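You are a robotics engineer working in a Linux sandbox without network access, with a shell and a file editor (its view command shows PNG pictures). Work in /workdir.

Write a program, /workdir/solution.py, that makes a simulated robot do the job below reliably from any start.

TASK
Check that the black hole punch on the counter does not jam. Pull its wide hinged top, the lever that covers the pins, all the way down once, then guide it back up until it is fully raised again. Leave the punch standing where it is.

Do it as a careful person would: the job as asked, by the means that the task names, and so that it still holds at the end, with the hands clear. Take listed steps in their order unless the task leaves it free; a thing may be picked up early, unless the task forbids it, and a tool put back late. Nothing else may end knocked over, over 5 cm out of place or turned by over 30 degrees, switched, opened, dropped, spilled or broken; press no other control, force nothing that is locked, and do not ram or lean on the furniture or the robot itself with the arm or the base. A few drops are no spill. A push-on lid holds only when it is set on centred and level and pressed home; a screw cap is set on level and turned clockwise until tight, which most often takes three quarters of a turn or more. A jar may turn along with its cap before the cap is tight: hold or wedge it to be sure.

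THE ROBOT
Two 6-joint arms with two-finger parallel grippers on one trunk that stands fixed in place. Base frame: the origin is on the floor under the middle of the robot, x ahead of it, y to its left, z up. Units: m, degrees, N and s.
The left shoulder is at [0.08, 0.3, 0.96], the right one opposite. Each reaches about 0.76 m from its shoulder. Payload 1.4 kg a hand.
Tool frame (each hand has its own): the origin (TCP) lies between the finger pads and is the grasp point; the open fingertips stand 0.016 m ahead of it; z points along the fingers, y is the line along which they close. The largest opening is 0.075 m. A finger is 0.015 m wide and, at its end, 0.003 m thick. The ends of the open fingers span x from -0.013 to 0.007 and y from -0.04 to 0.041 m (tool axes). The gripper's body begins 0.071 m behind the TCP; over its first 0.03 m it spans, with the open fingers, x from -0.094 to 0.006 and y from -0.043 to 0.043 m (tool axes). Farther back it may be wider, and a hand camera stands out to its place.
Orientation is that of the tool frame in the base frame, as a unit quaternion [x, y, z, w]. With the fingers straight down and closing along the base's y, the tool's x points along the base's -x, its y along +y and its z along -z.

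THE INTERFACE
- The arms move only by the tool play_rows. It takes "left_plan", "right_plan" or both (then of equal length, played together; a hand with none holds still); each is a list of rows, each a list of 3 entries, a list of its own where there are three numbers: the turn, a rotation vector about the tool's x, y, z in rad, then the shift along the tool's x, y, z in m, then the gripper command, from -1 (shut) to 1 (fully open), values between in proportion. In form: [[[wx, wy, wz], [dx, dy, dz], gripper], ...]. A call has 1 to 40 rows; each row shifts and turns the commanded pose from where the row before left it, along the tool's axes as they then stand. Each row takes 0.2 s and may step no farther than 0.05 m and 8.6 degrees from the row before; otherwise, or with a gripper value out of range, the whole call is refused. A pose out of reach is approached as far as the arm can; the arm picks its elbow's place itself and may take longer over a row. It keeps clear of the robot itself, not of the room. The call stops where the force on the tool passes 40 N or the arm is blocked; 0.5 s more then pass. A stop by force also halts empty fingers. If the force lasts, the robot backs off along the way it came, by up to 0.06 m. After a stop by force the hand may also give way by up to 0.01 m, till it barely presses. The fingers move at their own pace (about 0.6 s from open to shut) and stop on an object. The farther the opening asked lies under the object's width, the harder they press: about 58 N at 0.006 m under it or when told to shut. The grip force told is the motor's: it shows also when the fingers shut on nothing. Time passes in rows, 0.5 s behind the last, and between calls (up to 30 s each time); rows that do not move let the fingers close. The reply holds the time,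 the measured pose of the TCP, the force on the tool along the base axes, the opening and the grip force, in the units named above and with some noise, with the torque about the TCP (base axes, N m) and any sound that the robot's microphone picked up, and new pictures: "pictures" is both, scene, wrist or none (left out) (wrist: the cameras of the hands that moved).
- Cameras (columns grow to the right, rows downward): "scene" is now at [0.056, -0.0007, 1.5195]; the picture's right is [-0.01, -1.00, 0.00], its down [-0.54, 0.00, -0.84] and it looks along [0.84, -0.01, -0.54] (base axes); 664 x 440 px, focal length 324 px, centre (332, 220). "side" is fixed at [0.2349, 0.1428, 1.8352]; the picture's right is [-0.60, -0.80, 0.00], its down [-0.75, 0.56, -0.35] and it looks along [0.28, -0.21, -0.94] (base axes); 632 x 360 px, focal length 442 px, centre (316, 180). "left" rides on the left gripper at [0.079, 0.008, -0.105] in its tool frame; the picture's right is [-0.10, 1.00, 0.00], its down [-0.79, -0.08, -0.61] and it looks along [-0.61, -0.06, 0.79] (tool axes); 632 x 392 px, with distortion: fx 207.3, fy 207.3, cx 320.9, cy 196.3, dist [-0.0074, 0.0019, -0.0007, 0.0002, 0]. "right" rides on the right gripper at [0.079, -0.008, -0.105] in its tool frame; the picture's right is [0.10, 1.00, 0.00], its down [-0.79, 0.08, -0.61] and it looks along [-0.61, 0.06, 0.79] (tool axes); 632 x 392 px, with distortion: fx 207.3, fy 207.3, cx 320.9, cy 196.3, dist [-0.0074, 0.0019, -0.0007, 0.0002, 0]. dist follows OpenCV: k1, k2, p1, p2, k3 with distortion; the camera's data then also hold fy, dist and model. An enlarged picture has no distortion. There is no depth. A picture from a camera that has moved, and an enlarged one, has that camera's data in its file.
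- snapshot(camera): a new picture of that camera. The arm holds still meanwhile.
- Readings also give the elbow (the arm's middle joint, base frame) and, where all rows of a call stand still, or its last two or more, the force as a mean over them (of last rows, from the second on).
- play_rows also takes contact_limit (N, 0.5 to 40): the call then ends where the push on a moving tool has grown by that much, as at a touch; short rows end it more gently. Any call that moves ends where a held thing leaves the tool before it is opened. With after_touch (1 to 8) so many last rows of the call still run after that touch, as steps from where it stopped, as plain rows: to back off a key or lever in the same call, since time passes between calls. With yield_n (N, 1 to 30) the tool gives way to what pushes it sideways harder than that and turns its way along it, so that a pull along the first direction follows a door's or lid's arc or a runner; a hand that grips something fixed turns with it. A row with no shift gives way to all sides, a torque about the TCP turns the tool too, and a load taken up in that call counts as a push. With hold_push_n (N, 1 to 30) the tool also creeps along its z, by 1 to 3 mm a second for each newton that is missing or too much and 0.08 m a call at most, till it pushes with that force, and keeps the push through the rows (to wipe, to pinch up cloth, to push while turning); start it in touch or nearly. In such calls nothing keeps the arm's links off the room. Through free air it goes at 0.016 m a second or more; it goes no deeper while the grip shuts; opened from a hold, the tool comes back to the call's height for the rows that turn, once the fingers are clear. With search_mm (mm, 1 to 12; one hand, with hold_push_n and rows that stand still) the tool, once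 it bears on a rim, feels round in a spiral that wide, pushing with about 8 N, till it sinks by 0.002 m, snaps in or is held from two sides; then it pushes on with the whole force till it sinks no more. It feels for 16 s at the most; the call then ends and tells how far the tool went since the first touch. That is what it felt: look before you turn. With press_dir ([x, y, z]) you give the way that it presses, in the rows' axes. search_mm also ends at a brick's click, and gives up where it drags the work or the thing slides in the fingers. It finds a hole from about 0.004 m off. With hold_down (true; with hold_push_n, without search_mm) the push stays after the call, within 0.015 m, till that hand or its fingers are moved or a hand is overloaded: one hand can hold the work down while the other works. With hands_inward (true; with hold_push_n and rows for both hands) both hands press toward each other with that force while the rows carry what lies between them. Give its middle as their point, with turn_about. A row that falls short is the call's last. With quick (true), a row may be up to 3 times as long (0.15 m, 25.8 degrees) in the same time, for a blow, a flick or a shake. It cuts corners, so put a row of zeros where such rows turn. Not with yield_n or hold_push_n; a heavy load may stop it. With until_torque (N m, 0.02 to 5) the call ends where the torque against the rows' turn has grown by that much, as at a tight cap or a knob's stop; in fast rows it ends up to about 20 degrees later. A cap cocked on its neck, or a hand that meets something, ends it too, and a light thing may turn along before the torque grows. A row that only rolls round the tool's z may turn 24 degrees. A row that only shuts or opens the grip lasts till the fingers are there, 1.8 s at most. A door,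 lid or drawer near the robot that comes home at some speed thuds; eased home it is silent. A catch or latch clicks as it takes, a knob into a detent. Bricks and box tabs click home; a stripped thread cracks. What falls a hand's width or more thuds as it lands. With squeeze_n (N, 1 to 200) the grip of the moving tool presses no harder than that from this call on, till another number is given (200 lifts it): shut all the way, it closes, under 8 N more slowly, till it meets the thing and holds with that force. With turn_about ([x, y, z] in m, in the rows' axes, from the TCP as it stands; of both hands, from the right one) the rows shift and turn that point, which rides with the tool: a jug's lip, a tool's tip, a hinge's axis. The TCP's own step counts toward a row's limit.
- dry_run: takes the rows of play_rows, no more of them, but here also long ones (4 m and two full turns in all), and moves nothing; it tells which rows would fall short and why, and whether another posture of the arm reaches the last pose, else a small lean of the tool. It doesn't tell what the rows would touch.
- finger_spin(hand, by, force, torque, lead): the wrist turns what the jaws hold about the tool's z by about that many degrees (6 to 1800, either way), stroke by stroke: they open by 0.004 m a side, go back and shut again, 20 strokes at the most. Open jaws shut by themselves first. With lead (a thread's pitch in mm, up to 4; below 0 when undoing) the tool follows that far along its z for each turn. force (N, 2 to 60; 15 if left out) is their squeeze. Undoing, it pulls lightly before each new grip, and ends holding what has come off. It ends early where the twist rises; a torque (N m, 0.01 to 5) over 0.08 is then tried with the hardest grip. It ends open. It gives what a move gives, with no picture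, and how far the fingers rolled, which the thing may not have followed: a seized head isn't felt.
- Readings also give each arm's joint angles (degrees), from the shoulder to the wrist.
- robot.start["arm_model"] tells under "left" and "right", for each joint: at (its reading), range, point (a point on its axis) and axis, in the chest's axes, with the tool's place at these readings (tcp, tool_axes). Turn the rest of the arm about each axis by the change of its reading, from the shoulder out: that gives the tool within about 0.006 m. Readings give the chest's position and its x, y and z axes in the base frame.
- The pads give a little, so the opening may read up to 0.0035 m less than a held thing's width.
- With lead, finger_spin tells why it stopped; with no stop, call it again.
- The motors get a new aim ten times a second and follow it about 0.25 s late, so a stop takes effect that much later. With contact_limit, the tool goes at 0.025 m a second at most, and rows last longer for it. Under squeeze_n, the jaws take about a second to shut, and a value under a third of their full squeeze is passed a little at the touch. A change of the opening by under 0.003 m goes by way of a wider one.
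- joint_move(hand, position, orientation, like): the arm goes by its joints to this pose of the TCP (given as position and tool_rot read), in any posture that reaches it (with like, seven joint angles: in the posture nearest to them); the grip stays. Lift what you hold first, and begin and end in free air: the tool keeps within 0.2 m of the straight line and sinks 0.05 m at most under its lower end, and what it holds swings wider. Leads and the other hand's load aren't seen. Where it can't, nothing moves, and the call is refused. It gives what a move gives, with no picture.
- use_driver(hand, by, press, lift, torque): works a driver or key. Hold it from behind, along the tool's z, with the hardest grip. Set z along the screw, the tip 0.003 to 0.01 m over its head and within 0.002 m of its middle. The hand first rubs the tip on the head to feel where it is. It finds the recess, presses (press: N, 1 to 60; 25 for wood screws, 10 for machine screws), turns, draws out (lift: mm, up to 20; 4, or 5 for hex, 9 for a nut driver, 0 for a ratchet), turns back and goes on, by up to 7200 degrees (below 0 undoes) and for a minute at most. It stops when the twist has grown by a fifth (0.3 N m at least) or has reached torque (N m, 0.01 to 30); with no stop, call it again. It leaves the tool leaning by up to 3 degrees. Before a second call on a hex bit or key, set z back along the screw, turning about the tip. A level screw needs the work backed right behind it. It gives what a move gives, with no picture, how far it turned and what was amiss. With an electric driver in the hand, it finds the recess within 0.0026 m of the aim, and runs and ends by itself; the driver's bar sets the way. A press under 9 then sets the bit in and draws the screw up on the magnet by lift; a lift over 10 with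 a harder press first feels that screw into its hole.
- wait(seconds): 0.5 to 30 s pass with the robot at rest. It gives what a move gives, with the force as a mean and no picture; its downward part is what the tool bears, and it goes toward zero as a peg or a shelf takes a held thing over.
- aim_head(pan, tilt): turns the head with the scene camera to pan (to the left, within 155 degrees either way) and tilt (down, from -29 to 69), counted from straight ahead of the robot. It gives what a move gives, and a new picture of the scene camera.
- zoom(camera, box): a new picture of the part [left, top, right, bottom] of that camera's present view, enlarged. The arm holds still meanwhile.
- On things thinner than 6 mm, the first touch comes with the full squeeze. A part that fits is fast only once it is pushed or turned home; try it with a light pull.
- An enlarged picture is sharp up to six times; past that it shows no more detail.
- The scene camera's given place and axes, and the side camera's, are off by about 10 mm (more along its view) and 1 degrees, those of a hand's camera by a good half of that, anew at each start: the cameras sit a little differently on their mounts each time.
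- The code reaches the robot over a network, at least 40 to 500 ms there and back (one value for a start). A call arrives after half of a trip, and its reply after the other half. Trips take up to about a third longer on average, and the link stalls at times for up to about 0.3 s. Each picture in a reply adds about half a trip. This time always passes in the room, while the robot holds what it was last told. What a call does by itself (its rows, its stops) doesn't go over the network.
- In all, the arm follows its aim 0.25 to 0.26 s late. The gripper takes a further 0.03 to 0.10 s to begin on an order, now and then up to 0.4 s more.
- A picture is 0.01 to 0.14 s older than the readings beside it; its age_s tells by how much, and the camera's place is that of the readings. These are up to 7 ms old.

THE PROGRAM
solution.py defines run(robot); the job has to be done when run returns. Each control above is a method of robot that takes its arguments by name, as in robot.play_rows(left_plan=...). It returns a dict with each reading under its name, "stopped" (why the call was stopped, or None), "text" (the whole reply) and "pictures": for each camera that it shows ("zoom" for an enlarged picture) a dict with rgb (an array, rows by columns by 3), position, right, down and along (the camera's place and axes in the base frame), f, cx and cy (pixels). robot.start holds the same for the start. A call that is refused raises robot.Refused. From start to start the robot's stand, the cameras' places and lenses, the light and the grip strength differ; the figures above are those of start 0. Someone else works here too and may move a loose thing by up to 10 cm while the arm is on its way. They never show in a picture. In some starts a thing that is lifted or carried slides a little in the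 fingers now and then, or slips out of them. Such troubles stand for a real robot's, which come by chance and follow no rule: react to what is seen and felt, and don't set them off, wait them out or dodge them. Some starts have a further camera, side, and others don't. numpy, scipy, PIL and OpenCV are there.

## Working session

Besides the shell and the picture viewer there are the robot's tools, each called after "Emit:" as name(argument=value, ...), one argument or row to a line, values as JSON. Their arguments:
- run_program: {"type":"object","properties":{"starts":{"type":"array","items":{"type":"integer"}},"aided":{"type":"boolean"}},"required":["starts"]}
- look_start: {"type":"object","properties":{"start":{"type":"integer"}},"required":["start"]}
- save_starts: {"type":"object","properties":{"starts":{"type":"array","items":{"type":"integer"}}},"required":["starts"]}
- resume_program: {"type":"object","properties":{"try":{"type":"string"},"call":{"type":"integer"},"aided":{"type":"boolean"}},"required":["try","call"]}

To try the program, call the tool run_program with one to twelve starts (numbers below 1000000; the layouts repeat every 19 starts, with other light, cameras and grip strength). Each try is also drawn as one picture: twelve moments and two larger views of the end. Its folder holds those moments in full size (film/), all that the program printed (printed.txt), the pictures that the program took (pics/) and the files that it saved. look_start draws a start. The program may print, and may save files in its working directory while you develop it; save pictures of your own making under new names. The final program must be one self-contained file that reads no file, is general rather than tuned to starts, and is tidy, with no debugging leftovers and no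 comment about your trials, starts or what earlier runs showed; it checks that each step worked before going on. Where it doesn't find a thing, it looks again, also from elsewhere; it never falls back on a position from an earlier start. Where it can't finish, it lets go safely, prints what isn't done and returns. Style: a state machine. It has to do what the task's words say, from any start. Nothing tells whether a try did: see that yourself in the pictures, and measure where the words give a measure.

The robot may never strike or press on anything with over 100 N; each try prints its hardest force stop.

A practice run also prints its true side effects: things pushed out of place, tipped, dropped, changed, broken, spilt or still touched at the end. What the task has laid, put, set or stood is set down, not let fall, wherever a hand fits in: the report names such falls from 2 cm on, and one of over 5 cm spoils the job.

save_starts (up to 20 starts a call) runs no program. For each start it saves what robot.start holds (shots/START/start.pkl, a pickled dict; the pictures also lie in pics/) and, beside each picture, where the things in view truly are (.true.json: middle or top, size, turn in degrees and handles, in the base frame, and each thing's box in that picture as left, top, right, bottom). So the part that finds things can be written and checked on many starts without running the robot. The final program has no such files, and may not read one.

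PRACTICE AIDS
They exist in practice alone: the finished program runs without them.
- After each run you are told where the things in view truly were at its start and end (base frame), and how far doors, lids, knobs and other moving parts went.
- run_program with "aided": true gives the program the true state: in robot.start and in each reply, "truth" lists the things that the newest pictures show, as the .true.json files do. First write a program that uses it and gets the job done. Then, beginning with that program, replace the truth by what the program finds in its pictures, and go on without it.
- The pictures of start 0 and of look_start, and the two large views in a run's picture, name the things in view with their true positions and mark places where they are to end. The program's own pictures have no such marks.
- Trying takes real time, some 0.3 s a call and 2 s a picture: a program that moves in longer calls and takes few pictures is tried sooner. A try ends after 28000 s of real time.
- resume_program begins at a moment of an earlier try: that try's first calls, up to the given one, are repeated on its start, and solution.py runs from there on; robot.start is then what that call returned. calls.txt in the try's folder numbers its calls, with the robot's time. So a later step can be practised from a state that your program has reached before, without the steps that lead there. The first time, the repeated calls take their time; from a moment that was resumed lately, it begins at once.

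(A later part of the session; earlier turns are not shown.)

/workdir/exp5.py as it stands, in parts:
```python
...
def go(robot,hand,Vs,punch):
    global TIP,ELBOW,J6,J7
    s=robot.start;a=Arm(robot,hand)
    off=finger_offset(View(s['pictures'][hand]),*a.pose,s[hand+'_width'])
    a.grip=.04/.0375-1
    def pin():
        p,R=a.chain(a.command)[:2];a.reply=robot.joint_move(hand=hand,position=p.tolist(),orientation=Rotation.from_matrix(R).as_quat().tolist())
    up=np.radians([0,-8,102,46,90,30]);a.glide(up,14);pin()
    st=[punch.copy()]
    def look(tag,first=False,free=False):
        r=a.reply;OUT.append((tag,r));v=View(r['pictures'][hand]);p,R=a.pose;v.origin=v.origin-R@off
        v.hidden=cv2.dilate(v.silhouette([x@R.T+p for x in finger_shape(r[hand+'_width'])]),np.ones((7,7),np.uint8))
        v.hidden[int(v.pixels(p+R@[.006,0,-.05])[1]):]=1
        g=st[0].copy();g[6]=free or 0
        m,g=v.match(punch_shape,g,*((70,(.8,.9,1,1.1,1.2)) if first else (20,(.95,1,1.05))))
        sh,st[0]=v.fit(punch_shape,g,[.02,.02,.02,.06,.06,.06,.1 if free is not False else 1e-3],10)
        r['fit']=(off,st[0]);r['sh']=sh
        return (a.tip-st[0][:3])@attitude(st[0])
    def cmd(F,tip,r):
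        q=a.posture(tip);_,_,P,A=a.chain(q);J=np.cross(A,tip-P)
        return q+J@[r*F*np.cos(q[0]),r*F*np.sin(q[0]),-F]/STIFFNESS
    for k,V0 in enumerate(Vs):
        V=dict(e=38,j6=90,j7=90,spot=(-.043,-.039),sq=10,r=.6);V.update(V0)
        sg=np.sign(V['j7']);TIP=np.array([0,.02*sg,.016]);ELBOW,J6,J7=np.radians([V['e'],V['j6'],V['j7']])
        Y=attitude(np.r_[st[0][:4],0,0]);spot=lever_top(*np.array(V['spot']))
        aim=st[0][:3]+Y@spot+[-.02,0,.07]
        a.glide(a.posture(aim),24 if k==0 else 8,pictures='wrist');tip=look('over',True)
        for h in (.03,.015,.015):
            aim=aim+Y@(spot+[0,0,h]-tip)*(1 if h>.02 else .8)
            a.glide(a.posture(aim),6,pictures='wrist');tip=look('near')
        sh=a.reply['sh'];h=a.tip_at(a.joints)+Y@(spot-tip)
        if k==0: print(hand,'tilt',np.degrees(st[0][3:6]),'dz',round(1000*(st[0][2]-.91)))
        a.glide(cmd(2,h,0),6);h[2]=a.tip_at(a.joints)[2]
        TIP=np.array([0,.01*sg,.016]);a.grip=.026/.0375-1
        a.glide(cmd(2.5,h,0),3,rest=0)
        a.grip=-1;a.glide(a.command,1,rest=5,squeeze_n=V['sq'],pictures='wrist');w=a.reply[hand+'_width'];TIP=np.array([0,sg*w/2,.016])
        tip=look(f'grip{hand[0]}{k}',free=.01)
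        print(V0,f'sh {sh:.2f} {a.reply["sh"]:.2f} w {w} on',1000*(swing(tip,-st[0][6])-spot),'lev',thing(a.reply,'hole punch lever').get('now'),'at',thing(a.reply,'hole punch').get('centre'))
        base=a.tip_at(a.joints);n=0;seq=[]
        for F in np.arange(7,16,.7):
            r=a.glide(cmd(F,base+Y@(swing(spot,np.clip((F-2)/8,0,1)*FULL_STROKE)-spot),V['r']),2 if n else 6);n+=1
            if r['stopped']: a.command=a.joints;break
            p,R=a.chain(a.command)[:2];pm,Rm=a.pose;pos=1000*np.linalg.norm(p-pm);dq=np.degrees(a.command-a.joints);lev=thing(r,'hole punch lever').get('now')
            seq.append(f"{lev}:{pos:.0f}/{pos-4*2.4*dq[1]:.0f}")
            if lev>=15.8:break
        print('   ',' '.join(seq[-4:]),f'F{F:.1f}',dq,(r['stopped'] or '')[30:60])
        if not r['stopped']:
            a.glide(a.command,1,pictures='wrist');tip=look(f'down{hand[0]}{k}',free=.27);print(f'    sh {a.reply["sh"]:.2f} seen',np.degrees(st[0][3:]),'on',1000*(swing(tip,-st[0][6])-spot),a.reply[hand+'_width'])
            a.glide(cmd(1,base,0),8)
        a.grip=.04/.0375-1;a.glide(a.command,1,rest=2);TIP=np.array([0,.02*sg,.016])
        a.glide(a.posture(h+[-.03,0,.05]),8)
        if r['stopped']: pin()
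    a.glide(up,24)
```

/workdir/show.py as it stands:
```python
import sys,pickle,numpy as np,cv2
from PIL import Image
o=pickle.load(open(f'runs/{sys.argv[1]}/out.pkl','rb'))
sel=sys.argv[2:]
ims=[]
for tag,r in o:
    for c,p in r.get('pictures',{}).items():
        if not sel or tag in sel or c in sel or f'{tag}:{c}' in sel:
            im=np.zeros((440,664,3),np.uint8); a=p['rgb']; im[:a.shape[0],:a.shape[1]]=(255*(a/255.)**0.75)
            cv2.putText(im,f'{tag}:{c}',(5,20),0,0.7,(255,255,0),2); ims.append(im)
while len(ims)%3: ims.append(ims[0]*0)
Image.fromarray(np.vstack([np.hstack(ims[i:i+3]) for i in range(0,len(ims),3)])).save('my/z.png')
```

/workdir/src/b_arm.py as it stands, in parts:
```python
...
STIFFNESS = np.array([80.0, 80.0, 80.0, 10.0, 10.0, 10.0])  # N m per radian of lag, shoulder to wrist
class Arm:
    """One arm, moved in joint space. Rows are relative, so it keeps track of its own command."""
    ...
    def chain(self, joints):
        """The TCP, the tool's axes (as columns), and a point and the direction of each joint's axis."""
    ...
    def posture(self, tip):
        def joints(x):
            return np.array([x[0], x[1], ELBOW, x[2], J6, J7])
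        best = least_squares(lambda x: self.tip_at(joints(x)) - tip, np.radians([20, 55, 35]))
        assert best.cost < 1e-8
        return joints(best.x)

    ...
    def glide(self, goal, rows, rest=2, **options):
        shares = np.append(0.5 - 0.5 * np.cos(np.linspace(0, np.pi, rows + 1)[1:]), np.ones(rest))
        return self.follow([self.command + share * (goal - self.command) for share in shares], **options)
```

Emit:
run_program(
  starts=[10,16],
  aided=true,
)

```text
start 10: the program ran to its end; ended at 282 s after 137 calls; force stops 0; side effects: none; picture: runs/023_start10/film.png
truly, at the start (base frame, m): hole punch lever middle [0.72, 0.02, 0.968], turned to -0.0 degrees (shut 0.0, open 16.0); kitchen scale tare button middle [0.672, -0.275, 0.929], slid to -0.0 (shut 0.0, open 0.002); marker pen middle [0.698, 0.38, 0.919], turned -20.0 degrees; button middle [0.698, -0.5, 0.912], turned 0.0 degrees; kitchen scale middle [0.758, -0.22, 0.919], turned -90.0 degrees; hole punch middle [0.72, 0.03, 0.929], turned 0.0 degrees; wire handle middle [0.82, 0.228, 0.935], turned to 0.0 degrees (shut 0.0, open 155.0); clip jaw middle [0.834, 0.246, 0.935], turned to -0.0 degrees (shut 0.0, open 38.0)
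truly, at the end (base frame, m): hole punch lever middle [0.733, 0.037, 0.968], turned to -0.0 degrees (shut 0.0, open 16.0); kitchen scale tare button middle [0.672, -0.275, 0.929], slid to -0.0 (shut 0.0, open 0.002); marker pen middle [0.698, 0.38, 0.919], turned -20.0 degrees; kitchen scale middle [0.758, -0.22, 0.919], turned -90.0 degrees; button middle [0.698, -0.5, 0.912], turned 0.0 degrees; hole punch middle [0.733, 0.047, 0.929], turned 0.0 degrees; wire handle middle [0.82, 0.228, 0.935], turned to 0.0 degrees (shut 0.0, open 155.0); clip jaw middle [0.834, 0.246, 0.935], turned to -0.0 degrees (shut 0.0, open 38.0); binder clip middle [0.841, 0.244, 0.935], turned 80.0 degrees
truly, parts that move: hole punch lever turns from 0 (shut) to 16 (open) degrees: -0 at the start, -0 to 15.4 on the way, -0 at the end; kitchen scale tare button slides from 0 (shut) to 2 (open) mm: -0 at the start, -0 to -0 on the way, -0 at the end; wire handle turns from 0 (shut) to 155 (open) degrees: 0 at the start, 0 to 0 on the way, 0 at the end; clip jaw turns from 0 (shut) to 38 (open) degrees: -0 at the start, -0 to -0 on the way, -0 at the end; wire handle turns from 0 (shut) to 155 (open) degrees: 0 at the start, 0 to 0 on the way, 0 at the end; wire handle turns from 0 (shut) to 155 (open) degrees: 0 at the start, 0 to 0 on the way, 0 at the end

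start 16: the program ran to its end; ended at 358 s after 156 calls; force stops 0; side effects: none; picture: runs/023_start16/film.png
truly, at the start (base frame, m): hole punch lever middle [0.72, 0.02, 0.968], turned to -0.0 degrees (shut 0.0, open 16.0); kitchen scale tare button middle [0.672, -0.275, 0.929], slid to -0.0 (shut 0.0, open 0.002); marker pen middle [0.698, 0.38, 0.919], turned -20.0 degrees; button middle [0.698, -0.5, 0.912], turned 0.0 degrees; kitchen scale middle [0.758, -0.22, 0.919], turned -90.0 degrees; hole punch middle [0.72, 0.03, 0.929], turned 0.0 degrees; clip jaw middle [0.834, 0.246, 0.935], turned to -0.0 degrees (shut 0.0, open 38.0)
truly, at the end (base frame, m): hole punch lever middle [0.744, 0.029, 0.968], turned to -0.0 degrees (shut 0.0, open 16.0); kitchen scale tare button middle [0.672, -0.275, 0.929], slid to -0.0 (shut 0.0, open 0.002); marker pen middle [0.698, 0.38, 0.919], turned -20.0 degrees; kitchen scale middle [0.758, -0.22, 0.919], turned -90.0 degrees; button middle [0.698, -0.5, 0.912], turned 0.0 degrees; hole punch middle [0.743, 0.039, 0.929], turned 8.0 degrees; wire handle middle [0.82, 0.228, 0.935], turned to 0.0 degrees (shut 0.0, open 155.0); clip jaw middle [0.834, 0.246, 0.935], turned to -0.0 degrees (shut 0.0, open 38.0); binder clip middle [0.841, 0.244, 0.935], turned 80.0 degrees
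truly, parts that move: hole punch lever turns from 0 (shut) to 16 (open) degrees: -0 at the start, -0 to 14.7 on the way, -0 at the end; kitchen scale tare button slides from 0 (shut) to 2 (open) mm: -0 at the start, -0 to -0 on the way, -0 at the end; clip jaw turns from 0 (shut) to 38 (open) degrees: -0 at the start, -0 to -0 on the way, -0 at the end; wire handle turns from 0 (shut) to 155 (open) degrees: 0 at the start, 0 to 0 on the way, 0 at the end; right counter cupboard door turns from 0 (shut) to 94 (open) degrees: 0 at the start, 0 to 0 on the way, 0 at the end; wire handle turns from 0 (shut) to 155 (open) degrees: 0 at the start, 0 to 0 on the way, 0 at the end; wire handle turns from 0 (shut) to 155 (open) degrees: 0 at the start, 0 to 0 on the way, 0 at the end
```

```bash
cd /workdir && for d in runs/023_*; do echo $d; cat $d/log.txt | sed -E 's/ +/ /g; s/\[ /[/g'; done
```

```text
runs/023_start10
right tilt [-0.5 3.5 -0.8] dz -18
{'j7': 113} sh 0.97 1.00 w 0.0 on [-12.5 -5.7 5.5] lev -0.0 at [0.724, 0.034, 0.929]
 12.4:113/62 14.3:116/60 14.2:122/67 15.1:126/69 F15.4 [0.1 6. 5.8 4.7 4. -0.5] 
 sh 0.95 seen [0.4 3.8 -2. 15.8] on [-13.4 -6.8 3.7] 0.0
{'j7': 113, 'sq': 18} sh 0.97 1.00 w 0.0 on [-14.9 -2.2 4. ] lev -0.0 at [0.729, 0.037, 0.929]
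 -0.0:68/37 -0.0:74/45 -0.0:79/47 -0.0:85/54 F15.4 [-0. 3.2 5.8 1.5 2.2 -0.3] 
 sh 0.64 seen [1.8 3.8 -1.8 1.2] on [-22.5 -23.6 -66.2] 0.0
{'j7': 113, 'sq': 4} sh 0.96 1.00 w 0.0099 on [-7.6 -0.7 6.4] lev -0.0 at [0.73, 0.037, 0.929]
 3.3:75/41 3.2:83/48 F8.4 [-0.2 3.6 3.8 3.4 2.3 -0.1] the held thing left the tool;
{'j7': 100} sh 0.96 0.94 w 0.0179 on [1.7 0.4 5.4] lev 1.8 at [0.733, 0.039, 0.929]
 7.9:75/35 10.1:80/41 11.1:87/44 F9.1 [-0.3 4.5 2. 5.3 1.8 -0.5] the arm was blocked; the comm
left tilt [5.2 -1. -3.7] dz 8
{'j7': 100} sh 0.95 0.95 w 0.0 on [6.2 2. 8.1] lev 0.8 at [0.739, 0.041, 0.929]
 3.5:84/48 3.2:94/55 3.2:102/62 4.4:110/65 F9.8 [0.2 4.6 2.3 9.5 -0.1 -1.6] the arm was blocked (hand on s
{'j7': 100, 'sq': 18} sh 0.95 0.94 w 0.0 on [3.4 1.4 8. ] lev -0.0 at [0.739, 0.042, 0.929]
 2.6:82/43 3.0:90/52 3.0:100/60 F9.1 [0.3 4.2 2.4 8.2 -0.4 -1.4] the arm was blocked (hand on s
{'j7': 113} sh 0.98 0.96 w 0.0 on [6.6 6.2 6.1] lev -0.0 at [0.739, 0.042, 0.929]
 2.4:81/46 2.0:90/52 2.1:99/55 F9.1 [0.5 4.5 1.7 8.4 -0.4 -1.5] the arm was blocked (hand on s
{'j7': 80} sh 0.99 0.91 w 0.0 on [2.5 -7.4 5.5] lev 0.2 at [0.739, 0.042, 0.929]
 6.2:90/51 7.2:99/61 F8.4 [-1.4 4. 2. 7.7 4.4 -1.5] the arm was blocked (hand on s
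runs/023_start16
right tilt [-2. 3.5 2. ] dz -13
{'j7': 113} sh 0.97 0.99 w 0.0 on [-12.1 -2.5 6.8] lev -0.0 at [0.724, 0.033, 0.929]
 13.0:112/61 13.8:117/61 13.3:123/66 14.7:127/70 F15.4 [-0.2 6. 5.8 4.8 3.2 -0.8] 
 sh 0.96 seen [-1. 3.8 1.7 14.6] on [-13.6 -3.2 3.6] 0.0
{'j7': 113, 'sq': 18} sh 0.96 0.99 w 0.0 on [-14.4 1. 4.4] lev -0.0 at [0.729, 0.035, 0.929]
 -0.0:69/46 -0.0:75/49 -0.0:81/52 -0.0:87/55 F15.4 [-0.6 3.3 5.1 3.1 2. -0.6] 
 sh 0.84 seen [0.1 3.5 1.8 -0.3] on [-24. -10. -66.3] 0.0
{'j7': 113, 'sq': 4} sh 0.96 0.99 w 0.0 on [-15.9 0.5 3.4] lev -0.0 at [0.736, 0.037, 0.929]
 -0.0:74/45 -0.0:80/52 -0.0:86/53 -0.0:92/58 F15.4 [-0.5 3.5 5.4 3.2 2. -0.8] 
 sh 0.79 seen [2. 3.4 1.6 -0.1] on [-26.2 -11.6 -65.9] 0.0
{'j7': 100} sh 0.96 0.98 w 0.0 on [-13.8 -5. 2.9] lev -0.0 at [0.743, 0.041, 0.929]
 -0.0:80/59 -0.0:87/66 -0.0:93/66 -0.0:100/71 F15.4 [-0.5 2.9 6.8 3.6 2.4 -1. ] 
 sh 0.48 seen [2.4 4.2 1.9 19.8] on [-22.2 -21. -37.3] 0.0
left tilt [6.6 -3.9 0.7] dz 14
{'j7': 100} sh 0.97 0.93 w 0.0 on [4.2 4.4 5. ] lev -0.0 at [0.744, 0.041, 0.929]
 2.6:86/51 2.0:94/62 F8.4 [0.8 3.4 3.3 6.9 -0.5 -1.3] the arm was blocked (hand on s
{'j7': 100, 'sq': 18} sh 0.97 0.92 w 0.0 on [7.3 5.2 5.3] lev 0.5 at [0.744, 0.041, 0.929]
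 2.4:86/50 2.6:96/54 2.4:104/63 F9.1 [0.6 4.3 2.3 8.8 -0.4 -1.3] the arm was blocked (hand on s
{'j7': 113} sh 1.00 0.98 w 0.0 on [10.5 8.2 5.2] lev -0.0 at [0.744, 0.041, 0.929]
 1.4:84/46 1.6:94/53 -0.0:96/57 F9.1 [1.5 4.1 2. 7.4 -2.6 -1.4] the arm was blocked (hand on s
{'j7': 80} sh 0.98 0.98 w 0.0 on [-2.3 -5.3 6.3] lev -0.0 at [0.743, 0.039, 0.929]
 6.0:92/59 8.9:99/68 F8.4 [-1.1 3.2 3.5 7.3 4. -1.4] the arm was blocked (hand on s
```

```bash
cd /workdir && python show.py 023_start10 gripr0 downr0 gripr2 gripr3 gripl0 gripl3 && python - <<'E'
import pickle
for s in (10,16):
  o=pickle.load(open(f'/workdir/runs/023_start{s}/out.pkl','rb'))
  print([(t,(r['stopped'] or '')[11:50]) for t,r in o if t.startswith('grip')])
E
```

```text
[('gripr0', 'row 6 (right hand): the held thing left'), ('gripr1', 'row 6 (right hand): the held thing left'), ('gripr2', ''), ('gripr3', ''), ('gripl0', ''), ('gripl1', ''), ('gripl2', ''), ('gripl3', '')]
[('gripr0', 'row 2 (right hand): the held thing left'), ('gripr1', 'row 2 (right hand): the held thing left'), ('gripr2', 'row 3 (right hand): the held thing left'), ('gripr3', 'row 2 (right hand): the held thing left'), ('gripl0', ''), ('gripl1', ''), ('gripl2', ''), ('gripl3', '')]
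```

View /workdir/my/z.png

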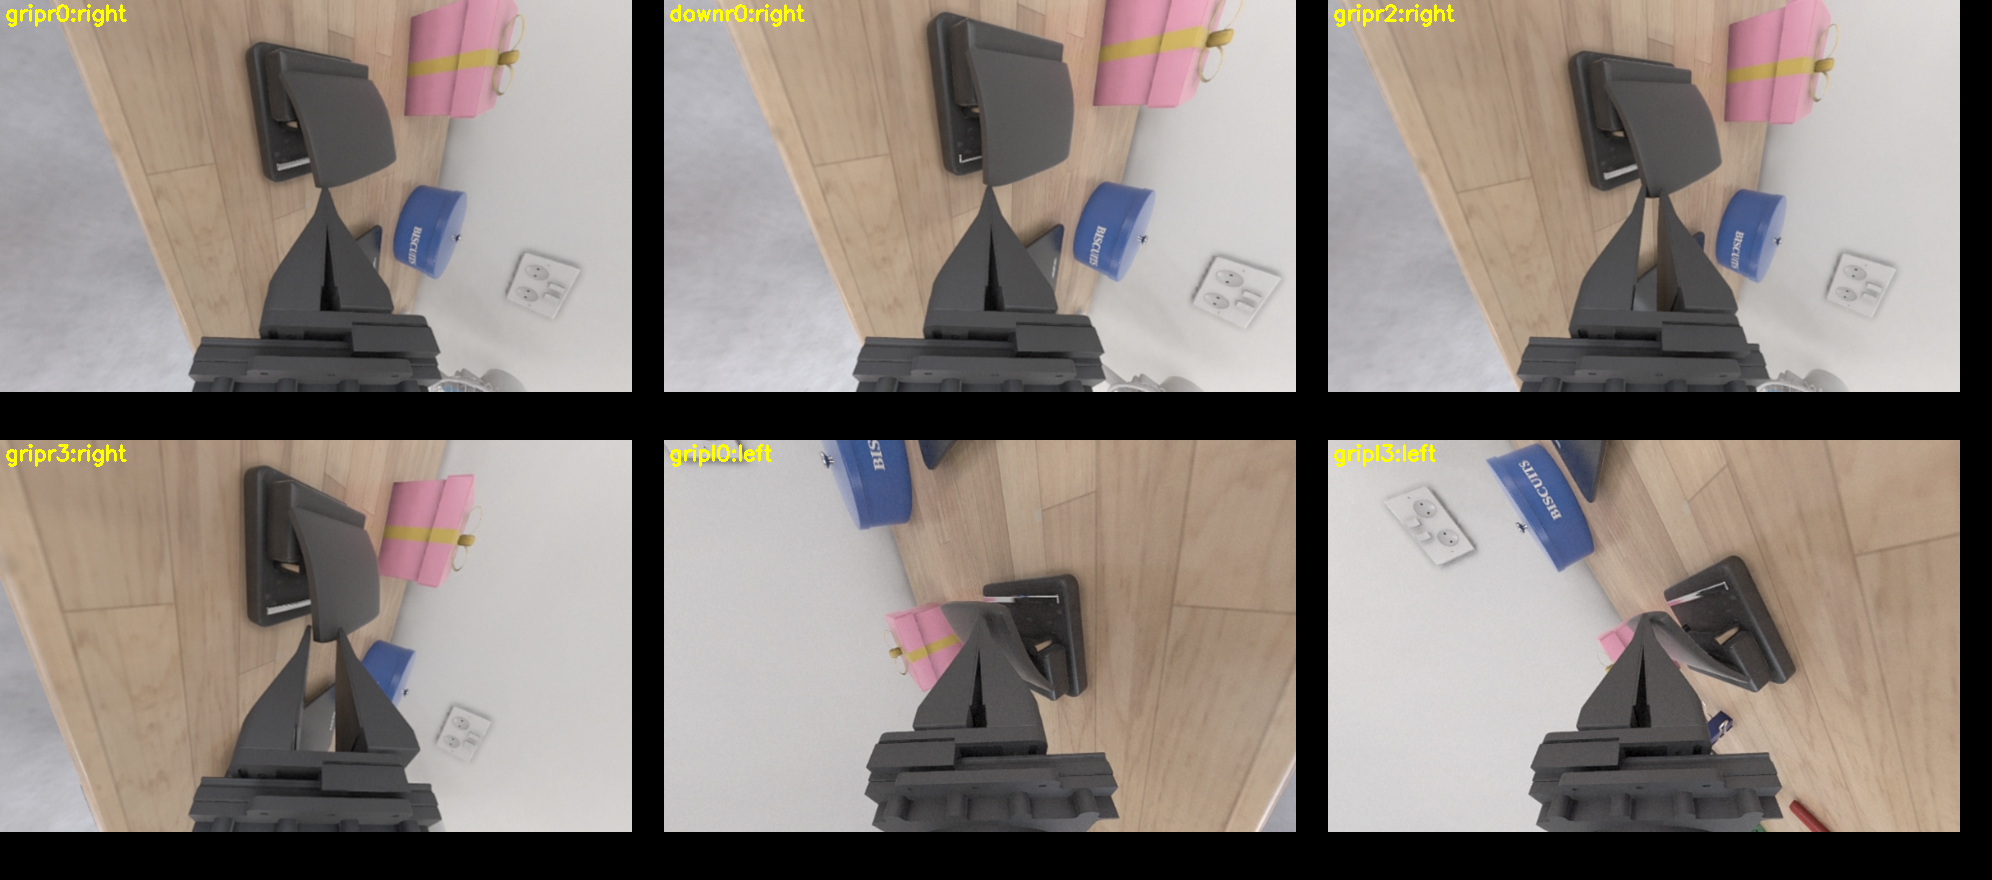

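```bash
cd /workdir && python - <<'E'
s=open('exp5.py').read()
s=s.replace("V=dict(e=38,j6=90,j7=90,spot=(-.043,-.039),sq=10,r=.6)","V=dict(e=33,j6=90,j7=90,roll=0,spot=(-.040,-.039),sq=8,r=.6)")
s=s.replace("sg=np.sign(V['j7']);","sg=1;m=1 if hand=='right' else -1;").replace("V['j6'],V['j7']])","V['j6'],m*V['j7']])")
s=s.replace("np.radians([0,-8,102,46,90,30])","np.radians([0,-8,102,46,90,30 if hand=='right' else -30])")
s=s.replace("""        for F in np.arange(7,16,.7):
""","""        r=a.reply
        if r['stopped']: a.command=a.joints
        for F in np.arange(7,16,.7):
            if r['stopped'] or w<.005: dq=0;break
            J7=np.radians(m*(V['j7']+V['roll']*np.clip((F-2)/8,0,1)))
""")
s=s.replace("            a.glide(cmd(1,base,0),8)","            J7=np.radians(m*V['j7']);r=a.glide(cmd(1,base,0),8)\n            if r['stopped']: a.command=a.joints;print('stop on return')")
s=s.replace("        if r['stopped']: pin()","        if r['stopped']: a.glide(a.posture(h+[-.06,0,.08]),4);pin()")
open('exp5.py','w').write(s)
E
cat > var.py <<'E'
VAR=[('right',[dict(roll=24),dict(roll=24,sq=4),dict(roll=12,spot=(-.041,-.042))]),('left',[dict(roll=12),dict(roll=0,j7=80),dict(roll=24,sq=4)])]
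E
cat src/a_vision.py src/b_arm.py exp5.py var.py > solution.py
python - <<'E'
import pickle,numpy as np
exec(open('/workdir/src/a_vision.py').read()+open('/workdir/src/b_arm.py').read())
class R: start=pickle.load(open('/workdir/shots/10/start.pkl','rb'))
for h,q in (('right',[21,55,40,37,90,90]),('left',[-30,55,40,37,90,-90]),('left',[30,55,40,37,90,-90])):
    a=Arm(R,h);p,A=a.chain(np.radians(q))[:2];print(h,p.round(3),A.T.round(2).tolist())
print(R.start['arm_model']['left']['axis'],R.start['arm_model']['left']['range'])
E
```

```text
right [ 0.664 -0.021  0.989] [[-0.36, 0.93, 0.0], [0.62, 0.24, 0.74], [0.69, 0.27, -0.67]]
left [0.613 0.67  0.989] [[-0.5, 0.87, 0.0], [0.58, 0.33, 0.74], [0.64, 0.37, -0.67]]
left [0.657 0.006 0.989] [[0.5, 0.87, 0.0], [0.58, -0.33, 0.74], [0.64, -0.37, -0.67]]
[[0.0, 0.0, -1.0], [-0.0053, 1.0, 0.0], [0.0, 0.0, 0.0], [-0.0053, 1.0, 0.0], [-0.0053, 1.0, 0.0], [1.0, 0.0053, 0.0052], [-0.0053, 0.0057, 1.0]] [[-148.0, 173.0], [-88.0, 118.0], [0.0, 0.0], [2.0, 175.0], [-88.0, 88.0], [2.0, 178.0], [-118.0, 118.0]]
```

```bash
cd /workdir && python - <<'E'
s=open('exp5.py').read()
s=s.replace("return q+J@[r*F*np.cos(q[0]),r*F*np.sin(q[0]),-F]/STIFFNESS","u=np.cross(A[1],[0,0,1]);return q+J@(F*(r*u-[0,0,1]))/STIFFNESS")
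open('exp5.py','w').write(s)
E
cat src/a_vision.py src/b_arm.py exp5.py var.py > solution.py
```

```text
(no output)
```

Emit:
run_program(
  starts=[10,16],
  aided=true,
)

```text
start 10: the program ran to its end; ended at 218 s after 103 calls; force stops 0; side effects: none; picture: runs/024_start10/film.png
truly, at the start (base frame, m): hole punch lever middle [0.72, 0.02, 0.968], turned to -0.0 degrees (shut 0.0, open 16.0); kitchen scale tare button middle [0.672, -0.275, 0.929], slid to -0.0 (shut 0.0, open 0.002); marker pen middle [0.698, 0.38, 0.919], turned -20.0 degrees; button middle [0.698, -0.5, 0.912], turned 0.0 degrees; kitchen scale middle [0.758, -0.22, 0.919], turned -90.0 degrees; hole punch middle [0.72, 0.03, 0.929], turned 0.0 degrees; wire handle middle [0.82, 0.228, 0.935], turned to 0.0 degrees (shut 0.0, open 155.0); clip jaw middle [0.834, 0.246, 0.935], turned to -0.0 degrees (shut 0.0, open 38.0)
truly, at the end (base frame, m): hole punch lever middle [0.745, 0.024, 0.968], turned to -0.0 degrees (shut 0.0, open 16.0); kitchen scale tare button middle [0.672, -0.275, 0.929], slid to -0.0 (shut 0.0, open 0.002); marker pen middle [0.698, 0.38, 0.919], turned -20.0 degrees; kitchen scale middle [0.758, -0.22, 0.919], turned -90.0 degrees; button middle [0.698, -0.5, 0.912], turned 0.0 degrees; wire handle middle [0.82, 0.228, 0.935], turned to 0.0 degrees (shut 0.0, open 155.0); clip jaw middle [0.834, 0.246, 0.935], turned to -0.0 degrees (shut 0.0, open 38.0); hole punch middle [0.745, 0.035, 0.929], turned 4.0 degrees; binder clip middle [0.841, 0.244, 0.935], turned 80.0 degrees
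truly, parts that move: hole punch lever turns from 0 (shut) to 16 (open) degrees: -0 at the start, -0 to 16 on the way, -0 at the end; kitchen scale tare button slides from 0 (shut) to 2 (open) mm: -0 at the start, -0 to -0 on the way, -0 at the end; wire handle turns from 0 (shut) to 155 (open) degrees: 0 at the start, 0 to 0 on the way, 0 at the end; clip jaw turns from 0 (shut) to 38 (open) degrees: -0 at the start, -0 to -0 on the way, -0 at the end; wire handle turns from 0 (shut) to 155 (open) degrees: 0 at the start, 0 to 0 on the way, 0 at the end; wire handle turns from 0 (shut) to 155 (open) degrees: 0 at the start, 0 to 0 on the way, 0 at the end

start 16: the program ran to its end; ended at 251 s after 103 calls; force stops 1, the hardest at 40 N; side effects: none; picture: runs/024_start16/film.png
truly, at the start (base frame, m): hole punch lever middle [0.72, 0.02, 0.968], turned to -0.0 degrees (shut 0.0, open 16.0); kitchen scale tare button middle [0.672, -0.275, 0.929], slid to -0.0 (shut 0.0, open 0.002); marker pen middle [0.698, 0.38, 0.919], turned -20.0 degrees; button middle [0.698, -0.5, 0.912], turned 0.0 degrees; kitchen scale middle [0.758, -0.22, 0.919], turned -90.0 degrees; hole punch middle [0.72, 0.03, 0.929], turned 0.0 degrees; clip jaw middle [0.834, 0.246, 0.935], turned to -0.0 degrees (shut 0.0, open 38.0)
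truly, at the end (base frame, m): hole punch lever middle [0.747, 0.031, 0.968], turned to -0.0 degrees (shut 0.0, open 16.0); kitchen scale tare button middle [0.672, -0.275, 0.929], slid to -0.0 (shut 0.0, open 0.002); marker pen middle [0.698, 0.38, 0.919], turned -20.0 degrees; kitchen scale middle [0.758, -0.22, 0.919], turned -90.0 degrees; button middle [0.698, -0.5, 0.912], turned 0.0 degrees; wire handle middle [0.82, 0.228, 0.935], turned to 0.0 degrees (shut 0.0, open 155.0); clip jaw middle [0.834, 0.246, 0.935], turned to -0.0 degrees (shut 0.0, open 38.0); hole punch middle [0.746, 0.042, 0.929], turned 4.0 degrees; binder clip middle [0.841, 0.244, 0.935], turned 80.0 degrees
truly, parts that move: hole punch lever turns from 0 (shut) to 16 (open) degrees: -0 at the start, -0 to 16 on the way, -0 at the end; kitchen scale tare button slides from 0 (shut) to 2 (open) mm: -0 at the start, -0 to -0 on the way, -0 at the end; clip jaw turns from 0 (shut) to 38 (open) degrees: -0 at the start, -0 to -0 on the way, -0 at the end; wire handle turns from 0 (shut) to 155 (open) degrees: 0 at the start, 0 to 0 on the way, 0 at the end
```

```bash
cd /workdir && for d in runs/024_*; do echo $d; cat $d/log.txt | sed -E 's/ +/ /g; s/\[ /[/g'; done
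```

```text
runs/024_start10
right tilt [-0.6 3.4 -0.8] dz -15
{'roll': 24} sh 0.93 0.91 w 0.016 on [-2. -0.6 4.1] lev 0.1 at [0.72, 0.03, 0.929]
 13.0:79/42 15.3:83/35 15.7:89/36 16.0:94/43 F11.2 [-0.1 5.4 2. 5.8 2.3 0.6] 
 sh 0.96 seen [-1.3 3.4 -2.3 16.9] on [0.2 -3. 5. ] 0.0189
{'roll': 24, 'sq': 4} sh 0.94 0.95 w 0.0173 on [0.3 0.2 4.1] lev 1.9 at [0.722, 0.031, 0.929]
 11.0:78/35 12.9:83/35 13.9:89/42 15.6:93/41 F11.2 [0.1 5.3 1.7 5.7 2.3 0.4] the arm was blocked; the comm
{'roll': 12, 'spot': (-0.041, -0.042)} sh 0.95 0.94 w 0.016 on [0.2 0. 3.3] lev 1.0 at [0.725, 0.033, 0.929]
 12.0:77/31 12.3:84/45 13.5:90/41 14.8:95/43 F11.2 [-0.1 5.4 2. 5.4 2.3 -0.1] the arm was blocked; the comm
left tilt [3.2 -0.9 -6.5] dz 1
{'roll': 12} sh 0.95 0.97 w 0.0208 on [-4.3 -2. 5.2] lev 4.2 at [0.733, 0.037, 0.929]
 11.3:71/41 12.7:78/43 F8.4 [-0.1 3.6 2.1 5.6 -1.6 0.1] the held thing left the tool; 
{'roll': 0, 'j7': 80} sh 0.90 0.87 w 0.0195 on [-3.5 0.6 5.4] lev 1.4 at [0.734, 0.039, 0.929]
 12.9:85/47 14.0:92/49 15.1:99/53 14.5:106/58 F11.2 [-0. 5. 3.2 6.6 -3. 1. ] the arm was blocked; the comma
{'roll': 24, 'sq': 4} sh 0.88 0.93 w 0.0006 on [-14.1 10.6 4.7] lev -0.0 at [0.745, 0.035, 0.929]
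 F7.0 0 
 sh 0.93 seen [4.8 -0.4 -7.7 2.3] on [-14. 10.2 4.5] 0.0006
runs/024_start16
right tilt [-1.6 4. 2.5] dz -11
{'roll': 24} sh 0.97 0.96 w 0.0158 on [-1.4 0.1 3.8] lev 1.7 at [0.72, 0.03, 0.929]
 13.5:81/35 14.7:87/39 15.1:93/41 16.0:97/42 F11.2 [-0.1 5.7 2. 5.5 2.2 0.3] 
 sh 0.95 seen [-2.9 3.8 0.1 17.3] on [-0.5 -3.3 4.6] 0.017
{'roll': 24, 'sq': 4} sh 0.97 0.91 w 0.0135 on [-5.3 -1.1 3.8] lev 0.9 at [0.723, 0.032, 0.929]
 12.7:81/36 13.6:87/40 15.5:90/35 15.9:96/43 F11.2 [-0.1 5.5 1.6 6. 2.2 -0.1] 
 sh 0.97 seen [-3.3 3.7 0.2 17.1] on [-2. -3.3 4.4] 0.0163
stop on return
{'roll': 12, 'spot': (-0.041, -0.042)} sh 0.94 0.92 w 0.0155 on [0.8 -0.7 3.1] lev 1.5 at [0.733, 0.037, 0.929]
 10.0:77/40 10.2:85/54 12.6:89/47 12.7:97/53 F10.5 [-0.1 4.6 3.1 5.7 2.1 -0.3] the arm was blocked; the comm
left tilt [4.4 -4.3 0.7] dz 18
{'roll': 12} sh 0.80 0.76 w 0.0165 on [-8.2 1.3 5. ] lev 1.8 at [0.74, 0.04, 0.929]
 14.3:86/43 15.0:93/47 14.9:101/50 16.0:107/58 F10.5 [0. 5.2 3.1 6.7 -1.6 0.3] 
 sh 0.99 seen [3.7 -4.1 -0.6 17. ] on [-11.5 -1. 5.4] 0.0125
stop on return
{'roll': 0, 'j7': 80} sh 0.71 0.59 w 0.0 on [-17.5 -9.2 -45.3] lev -0.0 at [0.744, 0.041, 0.929]
 F7.0 0 
 sh 0.24 seen [9.3 -0. 9.2 13.5] on [-18.1 -13.8 -30.5] 0.0
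{'roll': 24, 'sq': 4} sh 0.63 0.62 w 0.0208 on [-1.7 -0.4 -1.9] lev 2.0 at [0.746, 0.041, 0.929]
 F7.0 0 the force on the tool passed i
```

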